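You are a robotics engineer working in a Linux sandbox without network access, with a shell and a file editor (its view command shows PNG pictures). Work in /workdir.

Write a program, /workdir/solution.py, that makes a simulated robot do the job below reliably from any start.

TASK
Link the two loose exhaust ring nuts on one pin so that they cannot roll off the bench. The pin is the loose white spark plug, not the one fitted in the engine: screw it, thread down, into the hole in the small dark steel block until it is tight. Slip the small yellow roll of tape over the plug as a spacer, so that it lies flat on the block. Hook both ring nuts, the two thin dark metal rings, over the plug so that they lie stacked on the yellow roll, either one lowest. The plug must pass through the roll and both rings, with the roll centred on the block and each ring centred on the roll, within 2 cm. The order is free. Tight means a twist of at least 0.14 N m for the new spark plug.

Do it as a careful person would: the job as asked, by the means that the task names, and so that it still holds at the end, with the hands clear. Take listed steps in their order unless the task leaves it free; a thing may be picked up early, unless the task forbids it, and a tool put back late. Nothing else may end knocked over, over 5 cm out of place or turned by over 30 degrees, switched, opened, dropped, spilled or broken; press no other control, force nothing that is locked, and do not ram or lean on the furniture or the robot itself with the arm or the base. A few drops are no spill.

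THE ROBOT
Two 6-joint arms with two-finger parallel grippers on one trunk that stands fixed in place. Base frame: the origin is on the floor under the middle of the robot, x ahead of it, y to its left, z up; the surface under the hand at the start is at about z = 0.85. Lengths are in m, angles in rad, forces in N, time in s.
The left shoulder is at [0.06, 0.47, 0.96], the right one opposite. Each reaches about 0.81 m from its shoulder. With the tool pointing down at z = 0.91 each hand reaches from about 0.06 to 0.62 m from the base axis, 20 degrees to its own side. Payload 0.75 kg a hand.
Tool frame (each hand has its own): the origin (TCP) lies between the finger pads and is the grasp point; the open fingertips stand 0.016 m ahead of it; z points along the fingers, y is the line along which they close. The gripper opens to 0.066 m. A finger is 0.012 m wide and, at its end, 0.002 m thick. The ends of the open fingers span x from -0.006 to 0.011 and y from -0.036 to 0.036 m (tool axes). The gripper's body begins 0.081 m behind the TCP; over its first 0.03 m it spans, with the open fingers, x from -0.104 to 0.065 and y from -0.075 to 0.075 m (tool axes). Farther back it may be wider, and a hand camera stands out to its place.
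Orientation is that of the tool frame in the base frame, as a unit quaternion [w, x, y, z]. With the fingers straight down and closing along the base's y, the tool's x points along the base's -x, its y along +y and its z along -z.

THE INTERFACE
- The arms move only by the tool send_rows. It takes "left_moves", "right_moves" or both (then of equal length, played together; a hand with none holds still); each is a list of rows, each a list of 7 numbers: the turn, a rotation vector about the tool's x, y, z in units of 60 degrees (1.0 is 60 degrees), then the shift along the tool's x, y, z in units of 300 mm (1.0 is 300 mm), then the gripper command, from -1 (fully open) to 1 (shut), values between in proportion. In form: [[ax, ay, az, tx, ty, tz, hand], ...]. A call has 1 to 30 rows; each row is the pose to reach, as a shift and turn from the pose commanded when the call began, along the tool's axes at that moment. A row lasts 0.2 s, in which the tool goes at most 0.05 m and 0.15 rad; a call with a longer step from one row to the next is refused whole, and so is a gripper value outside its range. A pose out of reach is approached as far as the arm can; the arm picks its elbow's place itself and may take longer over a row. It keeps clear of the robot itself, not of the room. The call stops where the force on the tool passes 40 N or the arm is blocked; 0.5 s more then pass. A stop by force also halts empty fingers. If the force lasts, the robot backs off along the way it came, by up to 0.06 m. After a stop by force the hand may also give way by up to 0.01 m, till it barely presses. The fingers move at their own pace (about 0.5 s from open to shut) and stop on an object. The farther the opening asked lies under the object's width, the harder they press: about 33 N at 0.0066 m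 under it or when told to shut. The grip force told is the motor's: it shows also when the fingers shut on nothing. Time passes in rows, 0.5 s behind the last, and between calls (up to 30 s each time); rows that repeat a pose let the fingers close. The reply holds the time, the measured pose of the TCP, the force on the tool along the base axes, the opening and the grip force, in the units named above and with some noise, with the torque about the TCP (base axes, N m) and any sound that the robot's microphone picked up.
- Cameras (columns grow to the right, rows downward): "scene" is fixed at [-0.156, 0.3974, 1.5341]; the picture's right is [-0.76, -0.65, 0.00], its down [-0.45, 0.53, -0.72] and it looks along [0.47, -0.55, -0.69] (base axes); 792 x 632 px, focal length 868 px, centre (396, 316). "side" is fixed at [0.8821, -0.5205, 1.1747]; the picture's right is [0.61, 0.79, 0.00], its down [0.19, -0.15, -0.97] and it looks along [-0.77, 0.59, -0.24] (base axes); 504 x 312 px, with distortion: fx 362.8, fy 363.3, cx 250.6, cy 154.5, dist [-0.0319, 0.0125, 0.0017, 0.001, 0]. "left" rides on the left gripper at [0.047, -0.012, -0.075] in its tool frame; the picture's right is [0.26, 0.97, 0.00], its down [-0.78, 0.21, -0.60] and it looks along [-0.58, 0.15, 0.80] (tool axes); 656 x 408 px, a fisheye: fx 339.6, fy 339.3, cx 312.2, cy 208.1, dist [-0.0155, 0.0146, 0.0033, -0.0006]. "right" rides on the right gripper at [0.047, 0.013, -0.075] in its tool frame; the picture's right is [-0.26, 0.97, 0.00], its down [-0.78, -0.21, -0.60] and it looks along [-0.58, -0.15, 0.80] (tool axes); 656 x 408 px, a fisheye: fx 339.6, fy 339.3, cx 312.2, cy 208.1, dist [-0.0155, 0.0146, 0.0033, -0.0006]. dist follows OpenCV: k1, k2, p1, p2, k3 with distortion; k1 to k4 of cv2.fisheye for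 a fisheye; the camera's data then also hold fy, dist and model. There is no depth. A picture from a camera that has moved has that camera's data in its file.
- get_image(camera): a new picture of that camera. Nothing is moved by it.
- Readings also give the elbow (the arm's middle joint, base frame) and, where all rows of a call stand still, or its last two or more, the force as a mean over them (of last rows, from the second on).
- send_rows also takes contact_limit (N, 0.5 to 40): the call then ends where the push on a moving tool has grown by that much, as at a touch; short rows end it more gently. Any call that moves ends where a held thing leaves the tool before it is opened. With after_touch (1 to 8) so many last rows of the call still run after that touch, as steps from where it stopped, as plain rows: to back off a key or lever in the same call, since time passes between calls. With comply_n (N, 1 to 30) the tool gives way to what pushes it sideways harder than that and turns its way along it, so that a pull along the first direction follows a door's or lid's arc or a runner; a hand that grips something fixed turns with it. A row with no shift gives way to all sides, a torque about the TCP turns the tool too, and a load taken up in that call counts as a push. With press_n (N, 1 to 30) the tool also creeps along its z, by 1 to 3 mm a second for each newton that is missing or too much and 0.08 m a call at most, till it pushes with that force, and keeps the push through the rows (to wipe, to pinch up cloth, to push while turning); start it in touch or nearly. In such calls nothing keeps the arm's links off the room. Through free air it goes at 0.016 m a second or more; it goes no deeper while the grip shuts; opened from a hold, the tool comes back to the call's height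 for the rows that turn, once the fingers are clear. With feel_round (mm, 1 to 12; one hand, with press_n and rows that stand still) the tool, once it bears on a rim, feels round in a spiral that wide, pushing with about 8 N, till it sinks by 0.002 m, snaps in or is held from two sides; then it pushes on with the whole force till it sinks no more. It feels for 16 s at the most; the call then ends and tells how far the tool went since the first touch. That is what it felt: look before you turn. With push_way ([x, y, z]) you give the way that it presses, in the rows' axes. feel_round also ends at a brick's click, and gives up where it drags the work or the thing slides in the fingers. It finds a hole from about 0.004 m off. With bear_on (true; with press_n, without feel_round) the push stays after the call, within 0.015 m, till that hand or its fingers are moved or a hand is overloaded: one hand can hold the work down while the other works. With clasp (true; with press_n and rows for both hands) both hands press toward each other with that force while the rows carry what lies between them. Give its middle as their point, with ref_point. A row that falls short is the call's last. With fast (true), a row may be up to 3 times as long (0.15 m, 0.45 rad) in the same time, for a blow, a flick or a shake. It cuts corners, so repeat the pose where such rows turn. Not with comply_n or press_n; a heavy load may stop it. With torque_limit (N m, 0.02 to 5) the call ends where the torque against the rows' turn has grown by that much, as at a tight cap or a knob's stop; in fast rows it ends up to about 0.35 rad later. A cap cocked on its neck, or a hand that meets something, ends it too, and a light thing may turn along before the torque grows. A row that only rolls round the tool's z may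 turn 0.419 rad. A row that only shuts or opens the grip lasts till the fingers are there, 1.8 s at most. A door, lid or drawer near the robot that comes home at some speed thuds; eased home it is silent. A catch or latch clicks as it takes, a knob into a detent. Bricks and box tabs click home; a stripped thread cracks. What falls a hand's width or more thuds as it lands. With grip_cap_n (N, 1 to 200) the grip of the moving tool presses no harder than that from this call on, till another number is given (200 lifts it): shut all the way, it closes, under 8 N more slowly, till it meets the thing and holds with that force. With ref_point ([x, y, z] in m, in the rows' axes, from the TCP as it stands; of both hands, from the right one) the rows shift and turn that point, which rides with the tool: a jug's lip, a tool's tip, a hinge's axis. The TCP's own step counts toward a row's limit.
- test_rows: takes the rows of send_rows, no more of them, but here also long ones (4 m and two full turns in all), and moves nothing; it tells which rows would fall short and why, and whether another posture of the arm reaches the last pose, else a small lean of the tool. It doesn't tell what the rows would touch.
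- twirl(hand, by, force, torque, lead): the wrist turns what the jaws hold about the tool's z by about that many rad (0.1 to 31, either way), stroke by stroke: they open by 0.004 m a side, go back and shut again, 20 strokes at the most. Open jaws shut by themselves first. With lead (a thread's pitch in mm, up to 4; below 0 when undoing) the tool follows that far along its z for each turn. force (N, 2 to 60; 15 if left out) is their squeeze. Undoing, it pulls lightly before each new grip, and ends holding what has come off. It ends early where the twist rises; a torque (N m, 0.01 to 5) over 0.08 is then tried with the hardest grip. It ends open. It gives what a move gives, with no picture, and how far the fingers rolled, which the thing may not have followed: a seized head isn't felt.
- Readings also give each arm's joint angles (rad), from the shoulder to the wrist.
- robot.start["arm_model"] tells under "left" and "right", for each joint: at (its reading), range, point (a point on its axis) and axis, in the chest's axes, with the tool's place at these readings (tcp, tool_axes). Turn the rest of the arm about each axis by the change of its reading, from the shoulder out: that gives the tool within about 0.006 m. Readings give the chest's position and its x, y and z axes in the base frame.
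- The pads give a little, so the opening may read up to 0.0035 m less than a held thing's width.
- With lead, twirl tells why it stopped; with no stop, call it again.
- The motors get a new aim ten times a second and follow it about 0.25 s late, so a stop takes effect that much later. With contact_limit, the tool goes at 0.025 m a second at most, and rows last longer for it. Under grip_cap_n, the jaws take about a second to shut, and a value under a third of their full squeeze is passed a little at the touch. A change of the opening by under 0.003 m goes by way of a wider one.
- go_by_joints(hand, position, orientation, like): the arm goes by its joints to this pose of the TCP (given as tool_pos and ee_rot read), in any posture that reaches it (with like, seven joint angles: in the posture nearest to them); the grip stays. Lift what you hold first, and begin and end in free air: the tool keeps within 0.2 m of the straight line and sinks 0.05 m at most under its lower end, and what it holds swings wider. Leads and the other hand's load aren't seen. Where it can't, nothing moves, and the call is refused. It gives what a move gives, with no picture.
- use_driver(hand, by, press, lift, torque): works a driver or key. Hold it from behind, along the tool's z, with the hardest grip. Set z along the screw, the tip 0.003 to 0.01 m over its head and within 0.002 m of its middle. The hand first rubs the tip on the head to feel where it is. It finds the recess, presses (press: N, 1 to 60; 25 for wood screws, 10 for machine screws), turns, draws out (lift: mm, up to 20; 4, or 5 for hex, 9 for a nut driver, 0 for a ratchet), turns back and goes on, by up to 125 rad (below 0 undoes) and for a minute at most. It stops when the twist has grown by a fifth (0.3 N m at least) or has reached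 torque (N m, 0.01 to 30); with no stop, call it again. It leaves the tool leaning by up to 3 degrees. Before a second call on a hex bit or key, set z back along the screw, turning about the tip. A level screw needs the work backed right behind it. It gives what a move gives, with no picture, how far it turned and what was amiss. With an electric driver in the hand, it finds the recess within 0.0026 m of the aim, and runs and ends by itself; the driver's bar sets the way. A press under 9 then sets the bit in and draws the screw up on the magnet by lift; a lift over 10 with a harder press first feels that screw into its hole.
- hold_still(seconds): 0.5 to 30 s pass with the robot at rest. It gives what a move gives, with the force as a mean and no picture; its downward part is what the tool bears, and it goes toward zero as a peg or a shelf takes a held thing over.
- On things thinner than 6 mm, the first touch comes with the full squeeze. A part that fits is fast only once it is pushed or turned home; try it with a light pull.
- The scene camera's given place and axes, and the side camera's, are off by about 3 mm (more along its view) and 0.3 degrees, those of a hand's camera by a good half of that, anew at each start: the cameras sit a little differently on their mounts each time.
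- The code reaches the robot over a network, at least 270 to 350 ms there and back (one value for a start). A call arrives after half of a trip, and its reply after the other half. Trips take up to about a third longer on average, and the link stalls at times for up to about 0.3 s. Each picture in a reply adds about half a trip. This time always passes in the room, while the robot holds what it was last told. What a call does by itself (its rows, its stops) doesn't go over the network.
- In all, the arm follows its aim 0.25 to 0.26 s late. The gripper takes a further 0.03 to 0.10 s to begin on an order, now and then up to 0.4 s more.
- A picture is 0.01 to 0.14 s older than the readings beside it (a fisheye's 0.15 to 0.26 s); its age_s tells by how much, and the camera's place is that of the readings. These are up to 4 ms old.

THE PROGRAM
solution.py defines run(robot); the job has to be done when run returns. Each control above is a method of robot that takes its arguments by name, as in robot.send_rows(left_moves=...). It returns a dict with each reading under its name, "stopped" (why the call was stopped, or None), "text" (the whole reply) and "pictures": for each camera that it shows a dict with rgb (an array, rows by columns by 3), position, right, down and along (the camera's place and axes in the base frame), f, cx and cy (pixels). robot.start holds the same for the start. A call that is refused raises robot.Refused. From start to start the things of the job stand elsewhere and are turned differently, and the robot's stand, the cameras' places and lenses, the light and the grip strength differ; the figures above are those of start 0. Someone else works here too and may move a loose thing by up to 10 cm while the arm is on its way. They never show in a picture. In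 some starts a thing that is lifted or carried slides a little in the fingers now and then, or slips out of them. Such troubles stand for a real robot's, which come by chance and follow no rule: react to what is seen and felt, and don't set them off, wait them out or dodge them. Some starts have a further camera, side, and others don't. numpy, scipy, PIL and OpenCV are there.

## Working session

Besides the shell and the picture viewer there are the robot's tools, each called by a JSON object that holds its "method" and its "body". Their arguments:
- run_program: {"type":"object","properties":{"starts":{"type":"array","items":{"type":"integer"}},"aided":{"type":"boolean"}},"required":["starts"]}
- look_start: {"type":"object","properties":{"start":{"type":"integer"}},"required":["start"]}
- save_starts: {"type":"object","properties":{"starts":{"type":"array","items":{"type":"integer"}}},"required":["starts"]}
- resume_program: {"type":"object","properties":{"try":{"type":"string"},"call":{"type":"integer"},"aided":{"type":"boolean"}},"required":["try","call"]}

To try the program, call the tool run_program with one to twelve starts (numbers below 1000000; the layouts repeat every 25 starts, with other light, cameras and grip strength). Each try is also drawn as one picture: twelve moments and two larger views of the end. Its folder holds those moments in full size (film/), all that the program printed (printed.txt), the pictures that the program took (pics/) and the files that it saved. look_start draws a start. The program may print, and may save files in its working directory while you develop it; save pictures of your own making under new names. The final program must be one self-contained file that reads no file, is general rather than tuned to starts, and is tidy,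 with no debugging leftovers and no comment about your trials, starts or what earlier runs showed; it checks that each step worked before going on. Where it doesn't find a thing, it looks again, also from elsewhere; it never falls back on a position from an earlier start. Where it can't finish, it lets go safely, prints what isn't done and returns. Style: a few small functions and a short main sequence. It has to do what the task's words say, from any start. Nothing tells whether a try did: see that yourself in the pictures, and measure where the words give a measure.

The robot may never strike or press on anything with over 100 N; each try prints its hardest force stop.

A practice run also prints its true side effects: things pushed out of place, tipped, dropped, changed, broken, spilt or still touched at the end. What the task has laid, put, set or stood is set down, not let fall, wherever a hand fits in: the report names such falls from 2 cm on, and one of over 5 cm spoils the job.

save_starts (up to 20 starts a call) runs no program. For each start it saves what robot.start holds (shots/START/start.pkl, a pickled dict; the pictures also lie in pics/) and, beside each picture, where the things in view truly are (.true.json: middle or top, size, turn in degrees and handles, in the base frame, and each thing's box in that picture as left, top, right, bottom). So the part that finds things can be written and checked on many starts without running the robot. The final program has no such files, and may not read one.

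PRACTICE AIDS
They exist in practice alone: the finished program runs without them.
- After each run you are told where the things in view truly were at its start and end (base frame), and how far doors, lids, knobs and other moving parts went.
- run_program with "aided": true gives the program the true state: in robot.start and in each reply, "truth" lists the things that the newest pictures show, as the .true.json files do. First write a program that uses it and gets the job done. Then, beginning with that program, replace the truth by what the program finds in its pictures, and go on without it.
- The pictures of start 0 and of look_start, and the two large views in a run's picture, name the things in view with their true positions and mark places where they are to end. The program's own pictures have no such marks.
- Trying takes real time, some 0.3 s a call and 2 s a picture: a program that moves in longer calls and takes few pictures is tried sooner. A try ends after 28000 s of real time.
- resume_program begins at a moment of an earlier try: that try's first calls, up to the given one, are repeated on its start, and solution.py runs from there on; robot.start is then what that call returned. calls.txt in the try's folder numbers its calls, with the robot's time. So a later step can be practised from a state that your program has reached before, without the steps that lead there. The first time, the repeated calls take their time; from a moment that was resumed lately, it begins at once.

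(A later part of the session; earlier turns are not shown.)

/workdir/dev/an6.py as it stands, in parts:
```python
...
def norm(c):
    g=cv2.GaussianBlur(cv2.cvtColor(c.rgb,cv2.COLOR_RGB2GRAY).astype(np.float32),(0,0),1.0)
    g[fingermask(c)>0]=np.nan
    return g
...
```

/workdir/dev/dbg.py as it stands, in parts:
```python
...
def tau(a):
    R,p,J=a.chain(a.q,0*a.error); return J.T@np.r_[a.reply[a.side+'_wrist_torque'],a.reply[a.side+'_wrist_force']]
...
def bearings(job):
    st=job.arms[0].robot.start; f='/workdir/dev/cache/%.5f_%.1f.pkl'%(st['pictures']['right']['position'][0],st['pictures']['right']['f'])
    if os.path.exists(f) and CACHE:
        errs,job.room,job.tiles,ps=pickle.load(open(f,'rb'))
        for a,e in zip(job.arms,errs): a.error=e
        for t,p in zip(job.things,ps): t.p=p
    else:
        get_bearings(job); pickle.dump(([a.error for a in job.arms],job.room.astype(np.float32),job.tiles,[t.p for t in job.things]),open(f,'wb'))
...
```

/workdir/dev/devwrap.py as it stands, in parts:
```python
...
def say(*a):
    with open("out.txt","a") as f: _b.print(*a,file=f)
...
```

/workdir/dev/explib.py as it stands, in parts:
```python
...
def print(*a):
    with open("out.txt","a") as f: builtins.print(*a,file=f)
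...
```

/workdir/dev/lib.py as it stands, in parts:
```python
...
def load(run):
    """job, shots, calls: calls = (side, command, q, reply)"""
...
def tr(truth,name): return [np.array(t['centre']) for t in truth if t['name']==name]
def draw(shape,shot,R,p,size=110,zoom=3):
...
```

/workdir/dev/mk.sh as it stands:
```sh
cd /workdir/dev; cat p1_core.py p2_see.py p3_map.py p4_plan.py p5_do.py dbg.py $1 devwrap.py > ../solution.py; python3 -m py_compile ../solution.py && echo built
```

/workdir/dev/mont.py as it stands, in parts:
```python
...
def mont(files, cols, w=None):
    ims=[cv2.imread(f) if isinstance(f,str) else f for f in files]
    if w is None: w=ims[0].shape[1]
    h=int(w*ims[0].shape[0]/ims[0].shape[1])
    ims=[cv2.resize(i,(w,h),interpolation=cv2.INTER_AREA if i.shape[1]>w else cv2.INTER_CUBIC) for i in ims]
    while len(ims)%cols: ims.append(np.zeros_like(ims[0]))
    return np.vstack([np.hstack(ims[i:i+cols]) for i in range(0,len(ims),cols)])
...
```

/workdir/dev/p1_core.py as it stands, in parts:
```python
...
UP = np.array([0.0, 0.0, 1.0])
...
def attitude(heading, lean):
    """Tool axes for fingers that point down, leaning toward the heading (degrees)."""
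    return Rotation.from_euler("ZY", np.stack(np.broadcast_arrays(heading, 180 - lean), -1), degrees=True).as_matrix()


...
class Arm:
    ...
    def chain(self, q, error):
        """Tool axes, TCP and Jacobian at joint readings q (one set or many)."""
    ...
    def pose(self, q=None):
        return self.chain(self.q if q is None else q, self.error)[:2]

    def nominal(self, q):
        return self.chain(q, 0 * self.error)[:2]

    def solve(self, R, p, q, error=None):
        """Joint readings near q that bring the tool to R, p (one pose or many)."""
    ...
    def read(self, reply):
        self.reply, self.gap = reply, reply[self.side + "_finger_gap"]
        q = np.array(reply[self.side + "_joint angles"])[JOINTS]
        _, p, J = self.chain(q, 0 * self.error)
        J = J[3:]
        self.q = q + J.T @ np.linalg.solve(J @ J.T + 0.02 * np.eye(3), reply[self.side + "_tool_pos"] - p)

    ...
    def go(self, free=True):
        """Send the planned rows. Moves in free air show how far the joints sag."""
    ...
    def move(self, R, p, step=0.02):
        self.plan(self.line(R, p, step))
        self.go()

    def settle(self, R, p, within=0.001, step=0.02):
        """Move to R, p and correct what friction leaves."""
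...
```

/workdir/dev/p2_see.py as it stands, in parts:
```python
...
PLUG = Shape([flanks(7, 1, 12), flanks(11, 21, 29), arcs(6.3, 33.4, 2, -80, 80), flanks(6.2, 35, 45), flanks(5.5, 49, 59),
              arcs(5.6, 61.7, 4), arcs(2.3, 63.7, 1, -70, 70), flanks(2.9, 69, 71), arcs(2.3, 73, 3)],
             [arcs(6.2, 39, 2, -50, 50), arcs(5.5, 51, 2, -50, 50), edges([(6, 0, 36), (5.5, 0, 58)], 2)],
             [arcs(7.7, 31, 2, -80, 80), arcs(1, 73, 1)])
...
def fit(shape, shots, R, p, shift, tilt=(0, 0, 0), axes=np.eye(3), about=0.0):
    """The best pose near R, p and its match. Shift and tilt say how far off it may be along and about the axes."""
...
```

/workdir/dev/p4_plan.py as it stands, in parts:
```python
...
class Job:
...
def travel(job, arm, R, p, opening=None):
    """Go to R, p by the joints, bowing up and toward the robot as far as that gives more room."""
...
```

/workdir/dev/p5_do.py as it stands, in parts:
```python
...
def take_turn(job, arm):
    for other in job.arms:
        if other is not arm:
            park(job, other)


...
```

```bash
cd /workdir/dev && cat dbg.py devwrap.py lib.py; ls; ls ../runs
```

```text
# ---- practice-only helpers
import os, pickle
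def heading_of(R): return round(float(np.degrees(np.arctan2(-R[0,1],R[1,1]))))
def rep(a,R,p,tag=''):
    R1,p1=a.pose(); say(tag,'t',a.reply['t'],'miss',np.round((p1-p)*1e3,1),np.round(np.degrees(turn_vector(R1@R.T)),1),'gap',a.gap)
def tau(a):
    R,p,J=a.chain(a.q,0*a.error); return J.T@np.r_[a.reply[a.side+'_wrist_torque'],a.reply[a.side+'_wrist_force']]
def truth(a):
    if 'truth' not in a.robot.start: return
    o=a.robot.get_image(camera=a.side); T=o.get('truth',[])
    say('      truth',[(t['name'].split()[-1],t['centre'],t.get('yaw')) for t in T if t['name'] in('new spark plug','spark plug stand','insulating tape','exhaust ring nut')])
def bearings(job):
    st=job.arms[0].robot.start; f='/workdir/dev/cache/%.5f_%.1f.pkl'%(st['pictures']['right']['position'][0],st['pictures']['right']['f'])
    if os.path.exists(f) and CACHE:
        errs,job.room,job.tiles,ps=pickle.load(open(f,'rb'))
        for a,e in zip(job.arms,errs): a.error=e
        for t,p in zip(job.things,ps): t.p=p
    else:
        get_bearings(job); pickle.dump(([a.error for a in job.arms],job.room.astype(np.float32),job.tiles,[t.p for t in job.things]),open(f,'wb'))
CACHE=True

# ---- practice-only recorder
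import pickle as _pk, builtins as _b, traceback as _tb, time as _time
def say(*a):
    with open("out.txt","a") as f: _b.print(*a,file=f)
class _Rec:
    def __init__(s,r): s._r=r; s.start=r.start; s.Refused=r.Refused; s.log=[('start',{},r.start)]
    def __getattr__(s,n):
        def f(**k):
            o=getattr(s._r,n)(**k); s.log.append((n,k,o)); return o
        return f
_run=run
def run(robot):
    np.set_printoptions(suppress=True,linewidth=200)
    r=_Rec(robot); t=_time.time()
    try: _run(r)
    except Exception: say(_tb.format_exc()[-500:])
    finally:
        say('real time',_time.time()-t); _pk.dump(r.log,open('log.pkl','wb'))
for f in('p1_core.py','p2_see.py','p3_map.py','p4_plan.py','p5_do.py','dbg.py'): exec(open('/workdir/dev/'+f).read())
import pickle,sys,os,time,warnings,glob
from mont import mont
warnings.simplefilter('ignore'); say=print
np.set_printoptions(suppress=True,linewidth=200,precision=4)
def load(run):
    """job, shots, calls: calls = (side, command, q, reply)"""
    log=pickle.load(open(f'/workdir/runs/{run}/log.pkl','rb'))
    class R: start=log[0][2]
    job=Job(R); arms={a.side:a for a in job.arms}; st=R.start
    f=f'/workdir/runs/{run}/bearings.pkl'
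    if not os.path.exists(f): f='/workdir/dev/cache/%.5f_%.1f.pkl'%(st['pictures']['right']['position'][0],st['pictures']['right']['f'])
    errs,job.room,job.tiles,ps=pickle.load(open(f,'rb'))
    for a,e in zip(job.arms,errs): a.error=e
    for t,p in zip(job.things,ps): t.p=p
    shots=[]; calls=[]
    for i,(n,k,o) in enumerate(log[1:]):
        if n=='get_image':
            if k['camera'] in arms:
                s=Shot(arms[k['camera']],o['pictures'][k['camera']]); s.truth=o.get('truth'); s.call=i+1; s.t=job.arms[0].reply['t']; s.gap=s.arm.gap; shots.append(s)
        elif 'left_tool_pos' in o:
            for a in job.arms:
                a.read(o); m=k.get(a.side+'_moves')
                if m:
                    R0,p0=a.nominal(a.command); m=np.array(m[-1])
                    a.command=a.q.copy() if o['stopped'] else a.solve(R0@turn(m[:3]*np.radians(60)),p0+R0@m[3:6]*0.3,a.q,0*a.error)
                    calls.append((a.side,a.command.copy(),a.q.copy(),tau(a),o))
    job.log=log
    return job,shots,calls
def tr(truth,name): return [np.array(t['centre']) for t in truth if t['name']==name]
def draw(shape,shot,R,p,size=110,zoom=3):
    axes=R
    if shape.round:
        across=unit(np.cross(R[:,2],shot.p-p)); axes=np.stack([np.cross(across,R[:,2]),across,R[:,2]],-1)
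    uv=shot.pixels(shape.points@axes.T+p)[shape.outline]; c=(uv.reshape(-1,2).max(0)+uv.reshape(-1,2).min(0))/2
    M=np.array([[zoom,0,zoom*(size/2-c[0])],[0,zoom,zoom*(size/2-c[1])]],float)
    im=cv2.warpAffine((255*(shot.rgb[...,::-1]/255)**0.7).astype(np.uint8),M,(int(size*zoom),int(size*zoom)),flags=cv2.INTER_CUBIC)
    for u in uv.reshape(-1,2): cv2.circle(im,tuple(int(v) for v in (M@np.r_[u,1])*16),14,(0,0,255),-1,cv2.LINE_AA,4)
    return im
an1.py
an10.py
an11.py
an12.py
an13.py
an14.py
an15.py
an16.py
an17.py
an18.py
an19.py
an2.py
an20.py
an21.py
an22.py
an23.py
an24.py
an25.py
an26.py
an27.py
an28.py
an29.py
an3.py
an30.py
an4.py
an5.py
an6.py
an7.py
an8.py
an9.py
ba.py
cache
cal_0.21680_339.6.pkl
cal_0.22230_339.6.pkl
cal_0.22840_339.6.pkl
cal_0.22910_339.6.pkl
cal_0.23580_339.6.pkl
cal_0.24740_339.6.pkl
cal_0.25720_339.6.pkl
cal_0.34980_339.6.pkl
cam.py
crop.py
dbg.py
devwrap.py
e1.py
e2.py
e3.py
e4.py
e5.py
ecommon.py
explib.py
kin.py
lib.py
m1.png
m2.png
mk.sh
mont.py
o1.txt
o2.txt
p1_core.py
p2_see.py
p3_map.py
p4_plan.py
p5_do.py
plugviews.pkl
pts_006_start17.pkl
pts_008_start3.pkl
pts_015_start0.pkl
pts_015_start12.pkl
pts_015_start14.pkl
pts_015_start20.pkl
pts_015_start6.pkl
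pts_015_start9.pkl
replay.py
true_005_start11.pkl
true_005_start17.pkl
true_28.pkl
true_3.pkl
truth.py
003_start3
004_start28
004_start3
005_start11
005_start17
006_start17
007_start3
008_start3
009_start3
010_start3
011_start3
012_start3
013_start3
014_start3
015_start0
015_start12
015_start14
015_start20
015_start6
015_start9
016_start0
016_start12
016_start3
016_start6
```

View /workdir/start0/pics/000_scene.png

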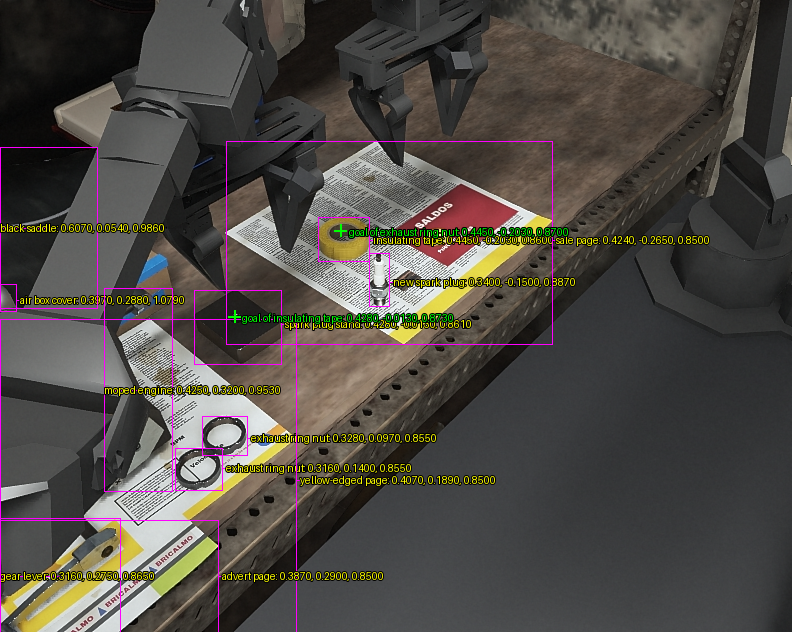

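```bash
cd /workdir; ls runs/016_start0 runs/016_start0/pics; cat runs/016_start0/out.txt | cut -c1-220 | head -80; cat dev/mont.py; cat dev/e5.py
```

```text
runs/016_start0:
calls.txt
film
film.png
log.pkl
out.txt
pics
printed.txt
solution.py

runs/016_start0/pics:
000_left.json
000_left.png
000_right.json
000_right.png
000_scene.json
000_scene.png
000_side.json
000_side.png
004_right.json
004_right.png
015_right.json
015_right.png
032_right.json
032_right.png
034_right.json
034_right.png
037_right.json
037_right.png
042_right.json
042_right.png
050_right.json
050_right.png
053_right.json
053_right.png
064_right.json
064_right.png
069_right.json
069_right.png
080_right.json
080_right.png
082_right.json
082_right.png
087_right.json
087_right.png
  grip plug right 20 49 cost 0.7
  travel left bow 0 risk 1.0
  travel right bow 0 risk 0.5
  confirm plug [0.3 0.9 0. ] 0.52
  at grip t 14.3 miss [0.5 0.3 0.6] [0.1 0.1 0.2] gap 0.0401
  gripped t 15.7 miss [0.7 0.3 0.6] [-0.1  0.1  0.1] gap 0.0211
  place 41 cost 0.4
  travel right bow 0 risk 0.0
  hold [-0.4  0.8 -0.9] [-0.7 -0.2  0.3] 0.49 0.0211
  hold [-0.2  0.8 -1.8] [-0.2 -2.3  0.1] 0.51 0.0211
  confirm block [ 0.4 -0.2  0. ] 0.68
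  pressed [1.41 1.32 0.74] 0 [3.5, 5.4, 7.1]
  over hole [ 0.75 -1.17  3.7 ]
      truth [('stand', [0.427, -0.013, 0.861], 177.0), ('tape', [0.445, -0.203, 0.86], -161.0), ('nut', [0.328, 0.097, 0.855], 167.0), ('nut', [0.316, 0.14, 0.855], 142.0), ('plug', [0.428, -0.014, 0.911], -95.0)]
  pressed [ 0.24 -0.24  0.95] 0 [1.0, 2.4, 4.8]
      truth [('stand', [0.428, -0.014, 0.861], 177.0), ('tape', [0.445, -0.203, 0.86], -161.0), ('nut', [0.328, 0.097, 0.855], 167.0), ('nut', [0.316, 0.14, 0.855], 142.0), ('plug', [0.427, -0.014, 0.909], -95.0)]
  pressed [-1.27 -3.54 -1.01] 0.003 [5.1, 7.4, -1.0]
      truth [('stand', [0.428, -0.016, 0.861], -173.0), ('tape', [0.445, -0.203, 0.86], -161.0), ('nut', [0.328, 0.097, 0.855], 167.0), ('nut', [0.316, 0.14, 0.855], 142.0), ('plug', [0.428, -0.016, 0.907], -82.0)]
  sweep right lean 30 91 59.99999999999999 cost 5.3
  travel right bow 0 risk 0.5
  plug seen [ 0.42304089 -0.01624268  0.87218791] 0.36
   stroke t 68.0 twist -0.01 tau 0.17 0.0187 [-5.  -7.  -3.3] [-3.6, -10.4, 14.2]
      truth [('stand', [0.416, -0.023, 0.861], -173.0), ('tape', [0.445, -0.203, 0.86], -161.0), ('nut', [0.328, 0.097, 0.855], 167.0), ('nut', [0.316, 0.14, 0.855], 142.0), ('plug', [0.416, -0.023, 0.907], -150.0)]
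   stroke t 75.5 twist 0.08 tau 0.15 0.0187 [-0.9 -8.3  4.6] [-2.4, -11.9, 17.5]
   stroke t 82.5 twist 0.14 tau 0.08 0.0187 [  2.  -11.4   4.5] [-3.0, -15.2, 18.5]
   stroke t 89.5 twist 0.09 tau 0.14 0.0065 [  6.5 -15.4   5.9] [-1.7, -17.7, 17.5]
   stroke t 96.6 twist 0.18 tau 0.09 0.0046 [ 10.1 -19.9   4.4] [-2.2, -21.9, 19.8]
   stroke t 103.6 twist 0.34 tau -0.04 0.0022 [ 12.5 -23.2   4.7] [-2.3, -22.7, 21.7]
      truth [('stand', [0.407, -0.055, 0.861], 166.0), ('tape', [0.445, -0.203, 0.86], -161.0), ('nut', [0.328, 0.097, 0.855], 167.0), ('nut', [0.316, 0.14, 0.855], 142.0), ('plug', [0.407, -0.055, 0.906], -90.0)]
  grip tape right 20 35 cost 0.9
  travel right bow 0 risk 0.1
  confirm tape [-0.1  1.2  0. ] 0.50
  at grip t 118.7 miss [ 0.7  0.3 -0. ] [ 0.2 -0.1 -0.1] gap 0.066
  gripped t 120.7 miss [ 1.  -0.2 -0. ] [ 0.2 -0.  -0.1] gap 0.0588
  place 81 cost 0.6
  travel right bow 0 risk 0.1
  hold [ 0.7  0.3 -1.4] [ 0.1 -1.2 -0. ] 0.56 0.0588
  hold [ 1.   0.5 -1.9] [-0.1 -0.9  0. ] 0.57 0.0588
  confirm plug [-8.5 -1.5  0. ] 0.09
  moved to [ 0.41724046 -0.05017269  0.85      ] 0.48
  place 71 cost 16.5
  travel right bow 0 risk 0.1
  hold [ 0.  -0.1  0. ] [ 0.3  0.1 -0.1] 0.53 0.0588
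  hold [ 0.1 -0.1 -0.1] [ 0.3  0.4 -0.1] 0.53 0.0588
  confirm plug [ 0.7 -1.3  0. ] 0.49
      truth [('stand', [0.407, -0.054, 0.861], 166.0), ('tape', [0.419, -0.052, 0.941], -124.0), ('nut', [0.328, 0.097, 0.855], 167.0), ('nut', [0.316, 0.14, 0.855], 142.0), ('plug', [0.407, -0.054, 0.906], -90.0)]
Traceback (most recent call last):
  File "solution.py", line 901, in run
    try: _run(r)
         ~~~~^^^
  File "solution.py", line 859, in run
    stack(job, job.tape)
    ~~~~~^^^^^^^^^^^^^^^
  File "solution.py", line 785, in stack
    arm.settle(*upright(arm, R, foot + 0.02 * UP), 0.0015)
    ~~~~~~~~~~^^^^^^^^^^^^^^^^^^^^^^^^^^^^^^^^^^^^^^^^^^^^
  File "solution.py", line 175, in settle
    raise Setback("the hand is held up")
<run_path>.Setback: the hand is held up

real time 255.13312983512878
import cv2, numpy as np, sys
def mont(files, cols, w=None):
    ims=[cv2.imread(f) if isinstance(f,str) else f for f in files]
    if w is None: w=ims[0].shape[1]
    h=int(w*ims[0].shape[0]/ims[0].shape[1])
    ims=[cv2.resize(i,(w,h),interpolation=cv2.INTER_AREA if i.shape[1]>w else cv2.INTER_CUBIC) for i in ims]
    while len(ims)%cols: ims.append(np.zeros_like(ims[0]))
    return np.vstack([np.hstack(ims[i:i+cols]) for i in range(0,len(ims),cols)])
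if __name__=='__main__':
    cv2.imwrite(sys.argv[1],mont(sys.argv[4:],int(sys.argv[2]),int(sys.argv[3])))
def run(robot):
    L,A,shots=survey(robot)
    plug,block,tape=(find(robot.start,n)[0] for n in('new spark plug','spark plug stand','insulating tape'))
    def visit(a,c,lean,d,h=None):
        v=c-a.shoulder; dist=np.hypot(*v[:2]); h=np.degrees(np.arctan2(v[1],v[0])) if h is None else h
        while dist-(0.2+d)*np.sin(np.radians(lean))>np.sqrt(0.59**2-(c[2]+(0.2+d)*np.cos(np.radians(lean))-0.96)**2): lean+=5
        R=attitude(h,lean); a.move(R,c-d*R[:,2]); a.look(); say(c,h,lean)
    visit(A,plug,0,0.075); visit(A,plug,25,0.08)
    visit(A,tape+[0,0,0.005],25,0.13); visit(A,tape,25,0.08)
    visit(A,block+[0,0,0.011],0,0.09); visit(A,block+[0,0,0.011],25,0.07)
    A.move(attitude(0,0),PARK['right'])
    L.move(attitude(-20,30),(0.24,0.1,1.05))
    for r in sorted(find(robot.start,'exhaust ring nut'),key=lambda r:r[1]):
        visit(L,r,35,0.12,-10); visit(L,r,35,0.07,-10);visit(L,r,35,0.12,-10)
```

```bash
cd /workdir/dev && cat e4.py | head -70; cat an30.py; python3 - <<'E'
import json,glob,numpy as np
for s in range(25):
    T=json.load(open(f'/workdir/shots/{s}/pics/000_scene.true.json')) if glob.glob(f'/workdir/shots/{s}/pics/000_scene.true.json') else None
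    if T is None: print(glob.glob(f'/workdir/shots/{s}/*')+glob.glob(f'/workdir/shots/{s}/pics/*')); break
    al={}
    for f in glob.glob(f'/workdir/shots/{s}/pics/*.true.json'):
        J=json.load(open(f)); J=J if isinstance(J,list) else J.get('things',J)
        for t in J: al[(t['name'],tuple(np.round(t.get('centre',[0,0,0]),2)))]=t
    g=lambda n:[np.array(t['centre'][:2]) for (m,_),t in al.items() if m==n]
    b=g('spark plug stand')
    print(s,[ (list(x),round(np.hypot(*(x-[0.06,-0.47])),3),round(np.hypot(*(x-[0.06,0.47])),3)) for x in b].__repr__().replace('np.float64',''),[x.tolist() for x in g('new spark plug')],[x.tolist() for x in g('insulating tape')],[x.tolist() for x in g('exhaust ring nut')])
E
```

```text
def run(robot):
    L,A=resumed(robot,'008_start3')
    p=np.array([0.3265,-0.131,0.894]); h=90; R=attitude(h,0)
    A.grip(0.034)
    for k in range(3): A.move(R,p)
    def log(tag): say(tag,'t',A.reply['t'],'lag6 %.0f'%(1e3*(A.command-A.q)[5]),'tau6 %.3f'%tau(A)[5],A.gap,np.round(A.pose()[1],4),A.reply['right_wrist_force'],(A.reply['stopped'] or '')[:50],yaws(robot))
    e6=np.eye(6)[5]; q0=A.solve(R,p,A.q); S=np.radians(120)
    def stroke(S,n,press,**k):
        A.plan([A.q]); A.plan([A.q],0.034)
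        q=A.q.copy(); q1=q0.copy(); q1[5]=q[5]
        A.plan([q1]+[q1+e6*a for a in np.linspace(0,q0[5]-q[5],7)[1:]]+[q0])
        A.plan([q0],0); A.plan([q0]+[q0+e6*a for a in np.linspace(0,S,n+1)[1:]],press=press); return A.go(free=False,**k)
    for s in range(5):
        stroke(S,6,12); log(s)
    stroke(np.radians(75),5,22); log('75'); q=q0+e6*np.radians(75)
    for j in range(16):
        q=q+e6*np.radians(5); A.plan([q,q],press=22); A.go(free=False); log(('p',22))
    for j in range(4):
        q=q+e6*np.radians(5); A.plan([q,q],press=34); A.go(free=False); log(('p',34))
    say(A.reply['text'][-400:])
    for lim in (0.05,0.1,0.2):
        stroke(0,1,22); A.plan([q0+e6*a for a in np.linspace(0,1,11)[1:]],press=22); A.go(free=False,torque_limit=lim); log(('lim',lim,A.q[5]-q0[5]))
    A.grip(0.04); log('end')
exec(open('lib.py').read())
for run in ('016_start0','016_start3','016_start12'):
    job,shots,calls=load(run)
    C=[c for c in calls if c[0]=='right' and not c[4]['stopped']]
    D=np.array([c[1]-c[2] for c in C]); T=np.array([c[3] for c in C])
    print(run,len(C))
    for k in range(6):
        a=np.polyfit(D[:,k],T[:,k],1); print('  joint',k,'K %.1f'%a[0],'off %.2f'%a[1],'res %.3f'%np.std(np.polyval(a,D[:,k])-T[:,k]),'range',np.round(D[:,k].min()*1e3),np.round(D[:,k].max()*1e3))
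job,shots,calls=load('016_start0')
for c in calls:
    if 60<c[4]['t']<105: print(c[4]['t'],np.round((c[1]-c[2])*1e3),np.round(c[3],2))
0 [([(0.428), (-0.013)], (0.587), (0.607))] [[0.34, -0.15]] [[0.445, -0.203]] [[0.328, 0.097], [0.316, 0.14]]
1 [([(0.302), (0.045)], (0.569), (0.489))] [[0.34, -0.05]] [[0.453, -0.11]] [[0.328, 0.197], [0.316, 0.24]]
2 [([(0.346), (-0.046)], (0.511), (0.59))] [[0.39, -0.15]] [[0.511, -0.258]] [[0.34, 0.064], [0.366, 0.14]]
3 [([(0.335), (-0.14)], (0.43), (0.669))] [[0.34, -0.25]] [[0.527, -0.27]] [[0.279, -0.037], [0.316, 0.04]]
4 [([(0.343), (-0.132)], (0.441), (0.665))] [[0.34, -0.25]] [[0.534, -0.261]] [[0.286, -0.033], [0.316, 0.04]]
5 [([(0.292), (-0.032)], (0.496), (0.553))] [[0.34, -0.15]] [[0.434, -0.145]] [[0.28, 0.069], [0.316, 0.14]]
6 [([(0.365), (-0.052)], (0.517), (0.605))] [[0.39, -0.15]] [[0.603, -0.099]] [[0.333, 0.059], [0.331, 0.123]]
7 [([(0.354), (-0.159)], (0.428), (0.694))] [[0.34, -0.25]] [[0.58, -0.272]] [[0.375, -0.051], [0.29, -0.024]]
8 [([(0.408), (-0.035)], (0.557), (0.613))] [[0.39, -0.15]] [[0.519, -0.093]] [[0.349, 0.063], [0.366, 0.14]]
9 [([(0.346), (-0.005)], (0.546), (0.554))] [[0.34, -0.1]] [[0.485, -0.025]] [[0.286, 0.105], [0.317, 0.19]]
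10 [([(0.362), (-0.031)], (0.533), (0.585))] [[0.34, -0.15]] [[0.464, -0.001]] [[0.328, 0.097], [0.316, 0.14]]
11 [([(0.296), (-0.029)], (0.5), (0.552))] [[0.34, -0.15]] [[0.488, -0.1]] [[0.328, 0.097], [0.316, 0.14]]
12 [([(0.333), (-0.052)], (0.499), (0.589))] [[0.34, -0.15]] [[0.458, -0.275]] [[0.305, 0.061], [0.316, 0.14]]
13 [([(0.329), (-0.114)], (0.446), (0.643))] [[0.34, -0.25]] [[0.503, -0.304]] [[0.328, -0.003], [0.316, 0.04]]
14 [([(0.355), (0.068)], (0.614), (0.499))] [[0.34, -0.05]] [[0.345, -0.13]] [[0.328, 0.197], [0.316, 0.24]]
15 [([(0.334), (-0.137)], (0.431), (0.666))] [[0.34, -0.25]] [[0.455, -0.162]] [[0.328, -0.003], [0.316, 0.04]]
16 [([(0.421), (-0.026)], (0.572), (0.613))] [[0.34, -0.15]] [[0.426, -0.214]] [[0.289, 0.05], [0.295, 0.127]]
17 [([(0.322), (-0.047)], (0.498), (0.58))] [[0.34, -0.15]] [[0.452, -0.212]] [[0.283, 0.059], [0.298, 0.137]]
18 [([(0.372), (-0.023)], (0.545), (0.583))] [[0.34, -0.15]] [[0.475, -0.262]] [[0.288, 0.064], [0.299, 0.131]]
19 [([(0.442), (-0.034)], (0.58), (0.632))] [[0.39, -0.15]] [[0.62, -0.18]] [[0.378, 0.097], [0.366, 0.14]]
20 [([(0.454), (-0.002)], (0.612), (0.615))] [[0.39, -0.1]] [[0.506, -0.221]] [[0.378, 0.147], [0.366, 0.19]]
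21 [([(0.423), (0.024)], (0.613), (0.575))] [[0.44, -0.1]] [[0.659, -0.111]] [[0.402, 0.121], [0.416, 0.19]]
22 [([(0.364), (-0.051)], (0.518), (0.603))] [[0.34, -0.15]] [[0.478, -0.073]] [[0.282, 0.053], [0.292, 0.138]]
23 [([(0.431), (-0.064)], (0.55), (0.65))] [[0.44, -0.15]] [[0.512, -0.275]] [[0.428, 0.097], [0.416, 0.14]]
24 [([(0.436), (-0.062)], (0.555), (0.651))] [[0.44, -0.15]] [[0.614, -0.242]] [[0.395, 0.069], [0.416, 0.14]]
```

```bash
cd /workdir/dev && cat > e6.py <<'E'

def run(robot):
    job=Job(robot); bearings(job); L,A=job.arms; take_turn(job,A)
    rng=np.random.default_rng(1); data=[]
    for lean,head,p in ((35,30,(0.46,-0.37,0.85)),(0,60,(0.33,-0.40,0.85))):
        R=attitude(head,lean); p=np.array(p)-0.016*R[:,2]+[0,0,0.006*abs(R[2,0])]
        travel(job,A,R,p+0.04*UP,0)
        A.settle(R,p+0.004*UP); q0=A.solve(R,p-0.001*UP,A.q); J=A.chain(q0,A.error)[2]
        for k in range(22):
            fz=rng.uniform(8,22); f=np.array([*rng.uniform(-0.3,0.3,2)*fz,-fz])
            c=q0+A.bias+J[3:].T@f/np.array([200,200,200,40,40,15.])
            n=int(np.linalg.norm(A.nominal(c)[1]-A.nominal(A.command)[1])/0.01)+2
            A.rows=[(x,0) for x in np.linspace(A.command,c,n)[1:]]+[(c,0)]*3
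            try: A.go(free=False)
            except Setback as e: say(e); continue
            data.append((lean,f,A.command-A.q,A.q-q0,tau(A),A.reply['right_wrist_force'],A.bias))
            say(np.round(f,1),np.round((A.command-A.q)*1e3),np.round(tau(A),2),A.reply['right_wrist_force'],np.round((A.pose()[1]-p)*1e3,1))
        A.move(R,p+0.05*UP)
    pickle.dump(data,open('data.pkl','wb'))
E
sh mk.sh e6.py
```

```text
built
```

{"method": "run_program", "body": {"starts": [3], "aided": true}}

```text
start 3: the program ran to its end; ended at 99 s after 54 calls; force stops 0; side effects: none; picture: runs/017_start3/film.png
truly, at the start (base frame, m): spark plug stand middle [0.335, -0.14, 0.861], turned 48.0 degrees; insulating tape middle [0.527, -0.27, 0.86], turned 101.0 degrees; exhaust ring nut middle [0.279, -0.037, 0.854], turned -70.0 degrees; exhaust ring nut middle [0.316, 0.04, 0.855], turned 142.0 degrees; old spark plug middle [0.423, 0.436, 0.969], turned -84.0 degrees; new spark plug middle [0.34, -0.25, 0.887], turned -90.0 degrees; air box cover middle [0.397, 0.188, 1.079], turned -91.0 degrees; rusty footrest bar middle [0.382, 0.427, 0.859], turned -90.0 degrees; flywheel middle [0.341, 0.269, 0.924], turned to 0.4 degrees (shut 0.0, open 360.0); black air filter middle [0.396, 0.187, 1.068], turned -91.0 degrees; sale page middle [0.424, -0.365, 0.85], its own corners [[0.276, -0.218, 0.85], [0.272, -0.507, 0.854], [0.571, -0.513, 0.85], [0.576, -0.223, 0.85]], 100% lying open; headline page middle [0.463, 0.396, 0.85], its own corners [[0.303, 0.568, 0.852], [0.258, 0.282, 0.85], [0.623, 0.224, 0.85], [0.668, 0.51, 0.854]], 100% lying open; moped engine middle [0.425, 0.22, 0.953], turned -90.0 degrees; brake arm middle [0.562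, 0.244, 1.033], turned to -0.0 degrees (shut 0.0, open 25.0); drive sprocket middle [0.339, 0.157, 0.929], turned to 0.0 degrees (shut 0.0, open 360.0); front wheel middle [0.622, 0.294, 1.029], turned -90.0 degrees
truly, at the end (base frame, m): spark plug stand middle [0.335, -0.14, 0.861], turned 48.0 degrees; insulating tape middle [0.521, -0.273, 0.86], turned 99.0 degrees; exhaust ring nut middle [0.279, -0.037, 0.854], turned -70.0 degrees; exhaust ring nut middle [0.316, 0.04, 0.855], turned 142.0 degrees; sale page middle [0.416, -0.364, 0.85], its own corners [[0.273, -0.213, 0.85], [0.259, -0.502, 0.854], [0.559, -0.516, 0.85], [0.572, -0.227, 0.85]], 100% lying open; new spark plug middle [0.335, -0.247, 0.887], turned -91.0 degrees; air box cover middle [0.397, 0.188, 1.079], turned -91.0 degrees; black air filter middle [0.396, 0.187, 1.068], turned -91.0 degrees; flywheel middle [0.341, 0.269, 0.924], turned to 0.4 degrees (shut 0.0, open 360.0); old spark plug middle [0.423, 0.436, 0.969], turned -84.0 degrees; right red clip middle [0.671, -0.349, 0.954], turned to -0.0 degrees (shut 0.0, open 80.0); drive sprocket middle [0.339, 0.157, 0.929], turned to 0.0 degrees (shut 0.0, open 360.0); left red clip middle [0.671, -0.299, 0.954], turned to -0.0 degrees (shut 0.0, open 80.0); yellow latch middle [0.665, -0.254, 0.93], turned to -0.0 degrees (shut 0.0, open 80.0); moped engine middle [0.425, 0.22, 0.953], turned -90.0 degrees; rusty footrest bar middle [0.382, 0.427, 0.859], turned -90.0 degrees
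truly, parts that move: flywheel turns from 0 (shut) to 360 (open) degrees: 0.4 at the start, 0.4 to 0.4 on the way, 0.4 at the end; brake arm turns from 0 (shut) to 25 (open) degrees: -0 at the start, -0 to -0 on the way, -0 at the end; drive sprocket turns from 0 (shut) to 360 (open) degrees: 0 at the start, 0 to 0 on the way, 0 at the end; gear lever turns from 0 (shut) to 24 (open) degrees: -0 at the start, -0 to -0 on the way, -0 at the end; right red clip turns from 0 (shut) to 80 (open) degrees: -0 at the start, -0 to -0 on the way, -0 at the end; left red clip turns from 0 (shut) to 80 (open) degrees: -0 at the start, -0 to -0 on the way, -0 at the end; yellow latch turns from 0 (shut) to 80 (open) degrees: -0 at the start, -0 to -0 on the way, -0 at the end; tool box lid turns from 0 (shut) to 100 (open) degrees: -0 at the start, -0 to -0 on the way, -0 at the end
```

```bash
cd /workdir/dev && cat ../runs/017_start3/out.txt | cut -c1-170; python3 - <<'E'
import pickle,numpy as np
np.set_printoptions(suppress=True,precision=2,linewidth=200)
d=pickle.load(open('/workdir/runs/017_start3/data.pkl','rb'))
for lean in (35,0):
    D=np.array([x[2] for x in d if x[0]==lean]);T=np.array([x[4] for x in d if x[0]==lean]); print(lean,[x[6] for x in d if x[0]==lean][0]*1e3)
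    for k in range(6):
        a=np.polyfit(D[:,k],T[:,k],1); print('  joint',k,'K %.1f'%a[0],'off %.2f'%a[1],'res %.3f'%np.std(np.polyval(a,D[:,k])-T[:,k]),'range',np.round(D[:,k].min()*1e3),np.round(D[:,k].max()*1e3))
E
```

```text
  travel left bow 0 risk 0.3
  travel right bow 0 risk 0.4
[  4.1  -3.2 -15.2] [ -8.  31.  19. -24.  -8.   9.] [ 0.67 -6.98 -4.88  0.52 -0.2   0.01] [-1.8, 1.3, 17.7] [ 1.9 -1.9  1.6]
[ -2.4  -1.  -21.3] [  3.  50.  39. -21.  14.   4.] [ -1.45 -10.92 -13.51   1.05  -3.48  -0.16] [15.9, 0.3, 22.5] [-0.3 -1.8  1.6]
[ -1.1   0.6 -19.6] [  8.  46.  31. -43.  12.  32.] [ -2.13  -9.99 -11.9    0.92  -3.01  -0.11] [13.5, -2.4, 21.5] [-0.4 -1.8  1.6]
[ 1.3  0.2 -8.4] [ 1. 25.  9. -6. -3. -7.] [-1.14 -3.9  -2.13  0.24 -0.24  0.11] [-2.3, -3.7, 10.9] [-1.  -1.4  1.9]
[  2.2  -1.5 -12.6] [ -1.  32.  14. -24.  -9.  14.] [-0.02 -6.48 -3.43  0.27  0.21 -0.07] [-4.7, -1.9, 18.0] [-0.7 -1.4  1.7]
[ -3.2  -0.8 -14.3] [  5.  39.  26. -30.   8.  14.] [-0.6  -7.98 -8.69  0.71 -2.13 -0.12] [7.6, 0.8, 17.0] [-1.2 -1.6  1.8]
[ -1.5   1.6 -10.8] [  8.  31.  17. -20.   8.   7.] [-2.41 -5.61 -5.13  0.45 -1.68  0.12] [3.0, -5.1, 13.3] [-1.4 -1.3  1.9]
[ -0.1   3.4 -11.9] [ 11.  32.  16. -18.   5.  11.] [-1.9  -5.81 -3.85  0.18 -1.47 -0.04] [-1.9, -4.5, 14.2] [-1.9 -0.7  1.8]
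[  2.9   0.5 -21.5] [ -0.  49.  26. -18.   1.  -3.] [-1.98 -9.37 -6.56  0.63 -1.12  0.12] [-1.5, -5.6, 24.4] [-1.6 -0.4  1.4]
[ -2.4   3.3 -11.9] [ 11.  33.  21. -13.   7.   6.] [-1.74 -5.82 -3.89  0.29 -1.36  0.03] [-1.8, -4.0, 14.2] [-2.7  0.4  1.7]
[ -3.5   1.1 -15.2] [  5.  41.  28. -22.   8.   2.] [-2.57 -8.22 -7.85  0.66 -1.87  0.05] [5.5, -5.7, 19.9] [-2.7  0.8  1.6]
[  1.3   4.7 -18.9] [ 10.  46.  24. -20.   8.   4.] [-3.15 -8.46 -6.94  0.38 -1.9  -0.07] [2.2, -8.0, 21.2] [-2.8  0.9  1.6]
[ 0.1 -0.2 -8.6] [ -0.  25.  12. -16. -11.  11.] [ 0.41 -4.58 -1.02  0.19  0.44  0.05] [-8.1, -0.5, 13.2] [-2.   0.8  1.7]
[ 0.8  1.9 -8.9] [  3.  25.  12. -10.  -4.   0.] [-1.28 -4.61 -1.56  0.12  0.04  0.05] [-5.7, -5.1, 13.6] [-1.9  0.8  1.7]
[ -2.3   3.3 -16.3] [  9.  41.  29. -20.  13.   6.] [-1.84 -8.31 -8.19  0.55 -2.33 -0.13] [5.7, -2.9, 18.7] [-2.3  0.9  1.7]
[  0.1   2.3 -15.1] [ 5. 38. 23. -8.  0. -8.] [-1.8  -5.9  -5.37  0.52 -1.42  0.09] [2.9, -3.8, 14.0] [-2.5  0.8  1.6]
[  1.9   1.1 -10.1] [  1.  27.  13.  -4. -13.  -3.] [-0.73 -4.   -0.71  0.08  0.22  0.06] [-7.2, -3.6, 12.0] [-2.1  0.9  1.7]
[ -3.5   3.5 -19. ] [  8.  47.  35. -16.  20.  -7.] [ -2.9  -10.42 -12.57   0.86  -3.68  -0.17] [14.7, -3.8, 22.2] [-2.6  1.2  1.6]
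[ -2.7   2.3 -10.7] [  9.  31.  20. -34.  -1.  27.] [-0.88 -6.46 -6.4   0.5  -1.53 -0.11] [4.4, -0.9, 14.6] [-2.9  1.7  1.9]
[  4.5  -0.3 -20.1] [ -2.  46.  20. -37. -16.  25.] [ 0.26 -8.81 -5.76  0.62  0.09 -0.  ] [-3.1, -0.8, 23.6] [-2.2  1.2  1.6]
[ -3.5   1.  -11.8] [  7.  33.  22. -43.   3.  30.] [-0.48 -7.21 -7.81  0.69 -1.78 -0.09] [6.8, 0.9, 15.6] [-2.7  1.2  1.6]
[  3.6  -2.4 -18.1] [ -5.  42.  18. -40. -21.  21.] [ 1.44 -7.21 -3.01  0.58  1.11  0.11] [-8.3, 1.3, 20.4] [-2.2  0.7  1.5]
  travel right bow 0 risk 0.3
[  0.9   2.  -11. ] [ 4. 18.  7. -3. -5.  3.] [-0.83 -4.63 -3.58 -0.43  0.61  0.03] [0.3, -2.9, 18.8] [-2.1  0.4 -0.1]
[ -4.5  -0.2 -21.5] [ 2. 35. 30. -5. 13.  4.] [  0.09  -8.73 -10.46   0.01  -2.42  -0.02] [9.7, 2.7, 26.7] [-4.3 -0.   0. ]
[ -1.    1.1 -20.5] [ 3. 32. 21. -5. -4.  3.] [-0.39 -7.58 -6.59 -0.29 -0.1  -0.03] [1.5, -1.2, 27.5] [-4.   0.1  0. ]
[ 0.9  2.1 -8.3] [  2.  14.   4.  -2. -12.   3.] [-0.58 -2.18  1.71 -0.34  2.64  0.  ] [-9.9, -4.7, 13.3] [-3.5  0.7 -0. ]
[  4.5   1.9 -19.6] [ -1.  28.  10.  -7. -13.   3.] [-0.55 -6.16 -3.98 -0.37  1.24  0.02] [-2.5, -2.6, 25.6] [-0.3  1.8 -0. ]
[  1.8  -2.  -11.4] [ -5.  18.   8. -17.   3.   4.] [ 0.48 -3.2  -1.3   0.32  0.53  0.06] [-4.7, 0.8, 11.8] [-0.6  1.6  0.1]
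[ -5.2   3.8 -19.6] [ 5. 32. 27.  2. 12. 10.] [ -0.98  -8.45 -10.96  -0.69  -2.39  -0.09] [13.2, -0.6, 26.8] [-4.5  2.  -0.1]
[ -0.8  -1.1 -10.3] [ -3.  18.  11. -18.  -3.   8.] [ 0.54 -3.01 -1.31  0.34  0.45 -0.01] [-4.2, 0.9, 11.0] [-4.3  1.8  0.1]
[ -3.4  -1.1 -17.7] [ -3.  30.  23. -15.  10.   6.] [ -0.21  -7.95 -11.89   0.09  -3.12   0.06] [16.5, 3.7, 24.0] [-4.8  1.7 -0.1]
[-1.2 -0.4 -8.1] [ -3.  16.   7. -14.  -0.   6.] [ 0.75 -3.8  -2.96  0.39  0.23 -0.04] [-1.1, 2.4, 14.4] [-4.7  1.7 -0. ]
[ 0.8 -0.7 -9.5] [ -4.  17.   5. -13.  -7.   4.] [ 0.66 -3.39 -2.07  0.59  0.86  0.08] [-2.6, 2.1, 14.6] [-4.1  1.2 -0.2]
[  1.7  -0.7 -18.2] [ -4.  29.  12. -14.  -9.   4.] [ 0.63 -6.87 -5.44  0.53  0.26  0.07] [-1.2, 2.3, 25.6] [-4.   1.1 -0.3]
[  1.6   3.7 -20.1] [  2.  31.  12.   2. -13.   1.] [-0.18 -9.1  -7.71 -0.19  0.53 -0.  ] [1.2, -0.4, 35.3] [-3.8  1.3 -0.4]
[  0.3  -2.3 -12.8] [ -6.  23.   9. -19.   0.  10.] [ 1.58 -5.61 -3.85  0.81  0.35 -0.01] [-3.8, 4.9, 20.6] [-4.   1.2 -0.3]
[ -3.4  -3.2 -21.9] [ -4.  37.  26. -19.  17.  10.] [  1.34  -9.23 -11.66   0.7   -2.81  -0.04] [11.0, 7.7, 28.1] [-4.5  0.8 -0.4]
[-1.3  1.4 -9. ] [-0. 18.  6. -6.  0.  8.] [-0.13 -2.58 -0.34 -0.17  0.77 -0.02] [-5.5, -2.0, 9.9] [-4.5  1.4 -0.1]
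[ -4.   -1.3 -17.8] [ -3.  31.  23. -11.  13.   8.] [ 0.43 -7.25 -7.73  0.19 -1.39 -0.01] [4.8, 2.8, 23.3] [-5.1  1.  -0.3]
[  1.4  -0.4 -13.9] [ -4.  23.   8. -13. -12.   6.] [ 0.23 -3.61  0.15  0.21  1.89  0.04] [-9.8, -1.5, 16.1] [-4.5  1.1 -0.2]
[  3.3   2.2 -16.2] [ -1.  25.   6.  -5. -13.   6.] [-0.19 -5.04 -1.34 -0.27  2.35 -0.04] [-8.0, -2.9, 23.5] [-2.2  1.9 -0. ]
[ -0.4  -1.  -13.1] [ -1.  23.  12. -18.   7.  13.] [ 1.21 -5.15 -3.67  0.53  0.17 -0.02] [-2.9, 3.7, 18.5] [-2.4  1.6 -0. ]
[-1.7 -1.2 -9.5] [ -1.  19.  10. -17.  12.  13.] [ 0.51 -3.72 -3.6   0.2  -0.7  -0.04] [1.0, 2.0, 11.5] [-2.6  1.5  0.1]
[ -1.4   0.6 -12.4] [  1.  22.  12. -11.   8.  13.] [ 0.41 -4.68 -5.66  0.23 -1.01 -0.02] [5.2, 2.8, 15.5] [-2.7  1.5  0.1]
real time 426.86345195770264
35 [ -0.95  -3.43   4.03 -10.29  -6.89   4.2 ]
  joint 0 K -172.8 off -0.49 res 0.764 range -8.0 11.0
  joint 1 K -230.1 off 1.32 res 0.727 range 25.0 50.0
  joint 2 K -436.5 off 3.45 res 1.115 range 9.0 39.0
  joint 3 K -12.7 off 0.22 res 0.213 range -43.0 -4.0
  joint 4 K -115.6 off -1.11 res 0.395 range -21.0 20.0
  joint 5 K -2.8 off 0.01 res 0.090 range -8.0 32.0
0 [ 4.44 -5.58  3.36 -8.34  2.79  6.5 ]
  joint 0 K -169.8 off 0.03 res 0.426 range -6.0 5.0
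  joint 1 K -312.6 off 2.13 res 0.676 range 14.0 37.0
  joint 2 K -447.5 off 1.16 res 1.694 range 4.0 30.0
  joint 3 K -52.9 off -0.44 res 0.185 range -19.0 2.0
  joint 4 K -136.2 off -0.02 res 0.771 range -13.0 17.0
  joint 5 K -6.1 off 0.04 res 0.036 range 1.0 13.0
```

```bash
cd /workdir/dev && sed -i 's/STIFFNESS = np.array(.*/STIFFNESS = np.array([170.0, 270.0, 440.0, 50.0, 125.0, 15.0])/' p1_core.py && cat > an31.py <<'E'
exec(open('lib.py').read())
ims=[]
for run in ('016_start0','016_start3','016_start12'):
    job,shots,calls=load(run)
    off=job.block.p-(tr(job.log[0][2]['truth'],'spark plug stand')[0]-[0,0,0.011])
    for s in shots:
        P=tr(s.truth,'new spark plug')
        if P and P[0][2]<0.9085 and P[0][2]>0.89 and (s.gap>0.03):
            p=P[0]-[0,0,0.0365]+off
            R,p1,sc=fit(PLUG,[s],np.eye(3),p,(0.001,0.001,0.001))
            print(run,s.call,s.t,P[0],np.round((p1-p)*1e3,1),'%.2f'%sc,np.round(s.p-p,3))
            ims.append(draw(PLUG,s,R,p1,160,2.5))
cv2.imwrite('m1.png',mont(ims,4))
E
python3 an31.py
```

```text
016_start0 34 54.2 [ 0.428 -0.016  0.907] [1.1 1.3 2.8] 0.35 [-0.012 -0.118  0.14 ]
016_start0 41 62.9 [ 0.428 -0.016  0.907] [-0.4  0.6  0.2] 0.34 [-0.019 -0.082  0.079]
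016_start0 53 111.3 [ 0.407 -0.054  0.906] [0. 0. 0.] 0.00 [-0.05  -0.192  0.126]
016_start0 62 126.2 [ 0.407 -0.054  0.906] [ 1.2 -1.2 -0.4] 0.58 [-0.09  -0.029  0.187]
016_start0 64 130.5 [ 0.407 -0.054  0.906] [-3.9 -1.2  4.7] 0.57 [-0.098 -0.008  0.183]
016_start0 68 135.5 [ 0.407 -0.054  0.906] [ 0.9 -0.8  0.7] 0.15 [-0.023 -0.059  0.142]
016_start3 28 44.2 [ 0.335 -0.14   0.907] [ 1.   0.2 -2.1] 0.24 [-0.005 -0.046  0.183]
016_start12 30 55.2 [ 0.332 -0.052  0.907] [-0.6  1.9  3.2] 0.21 [ 0.009 -0.046  0.186]
```

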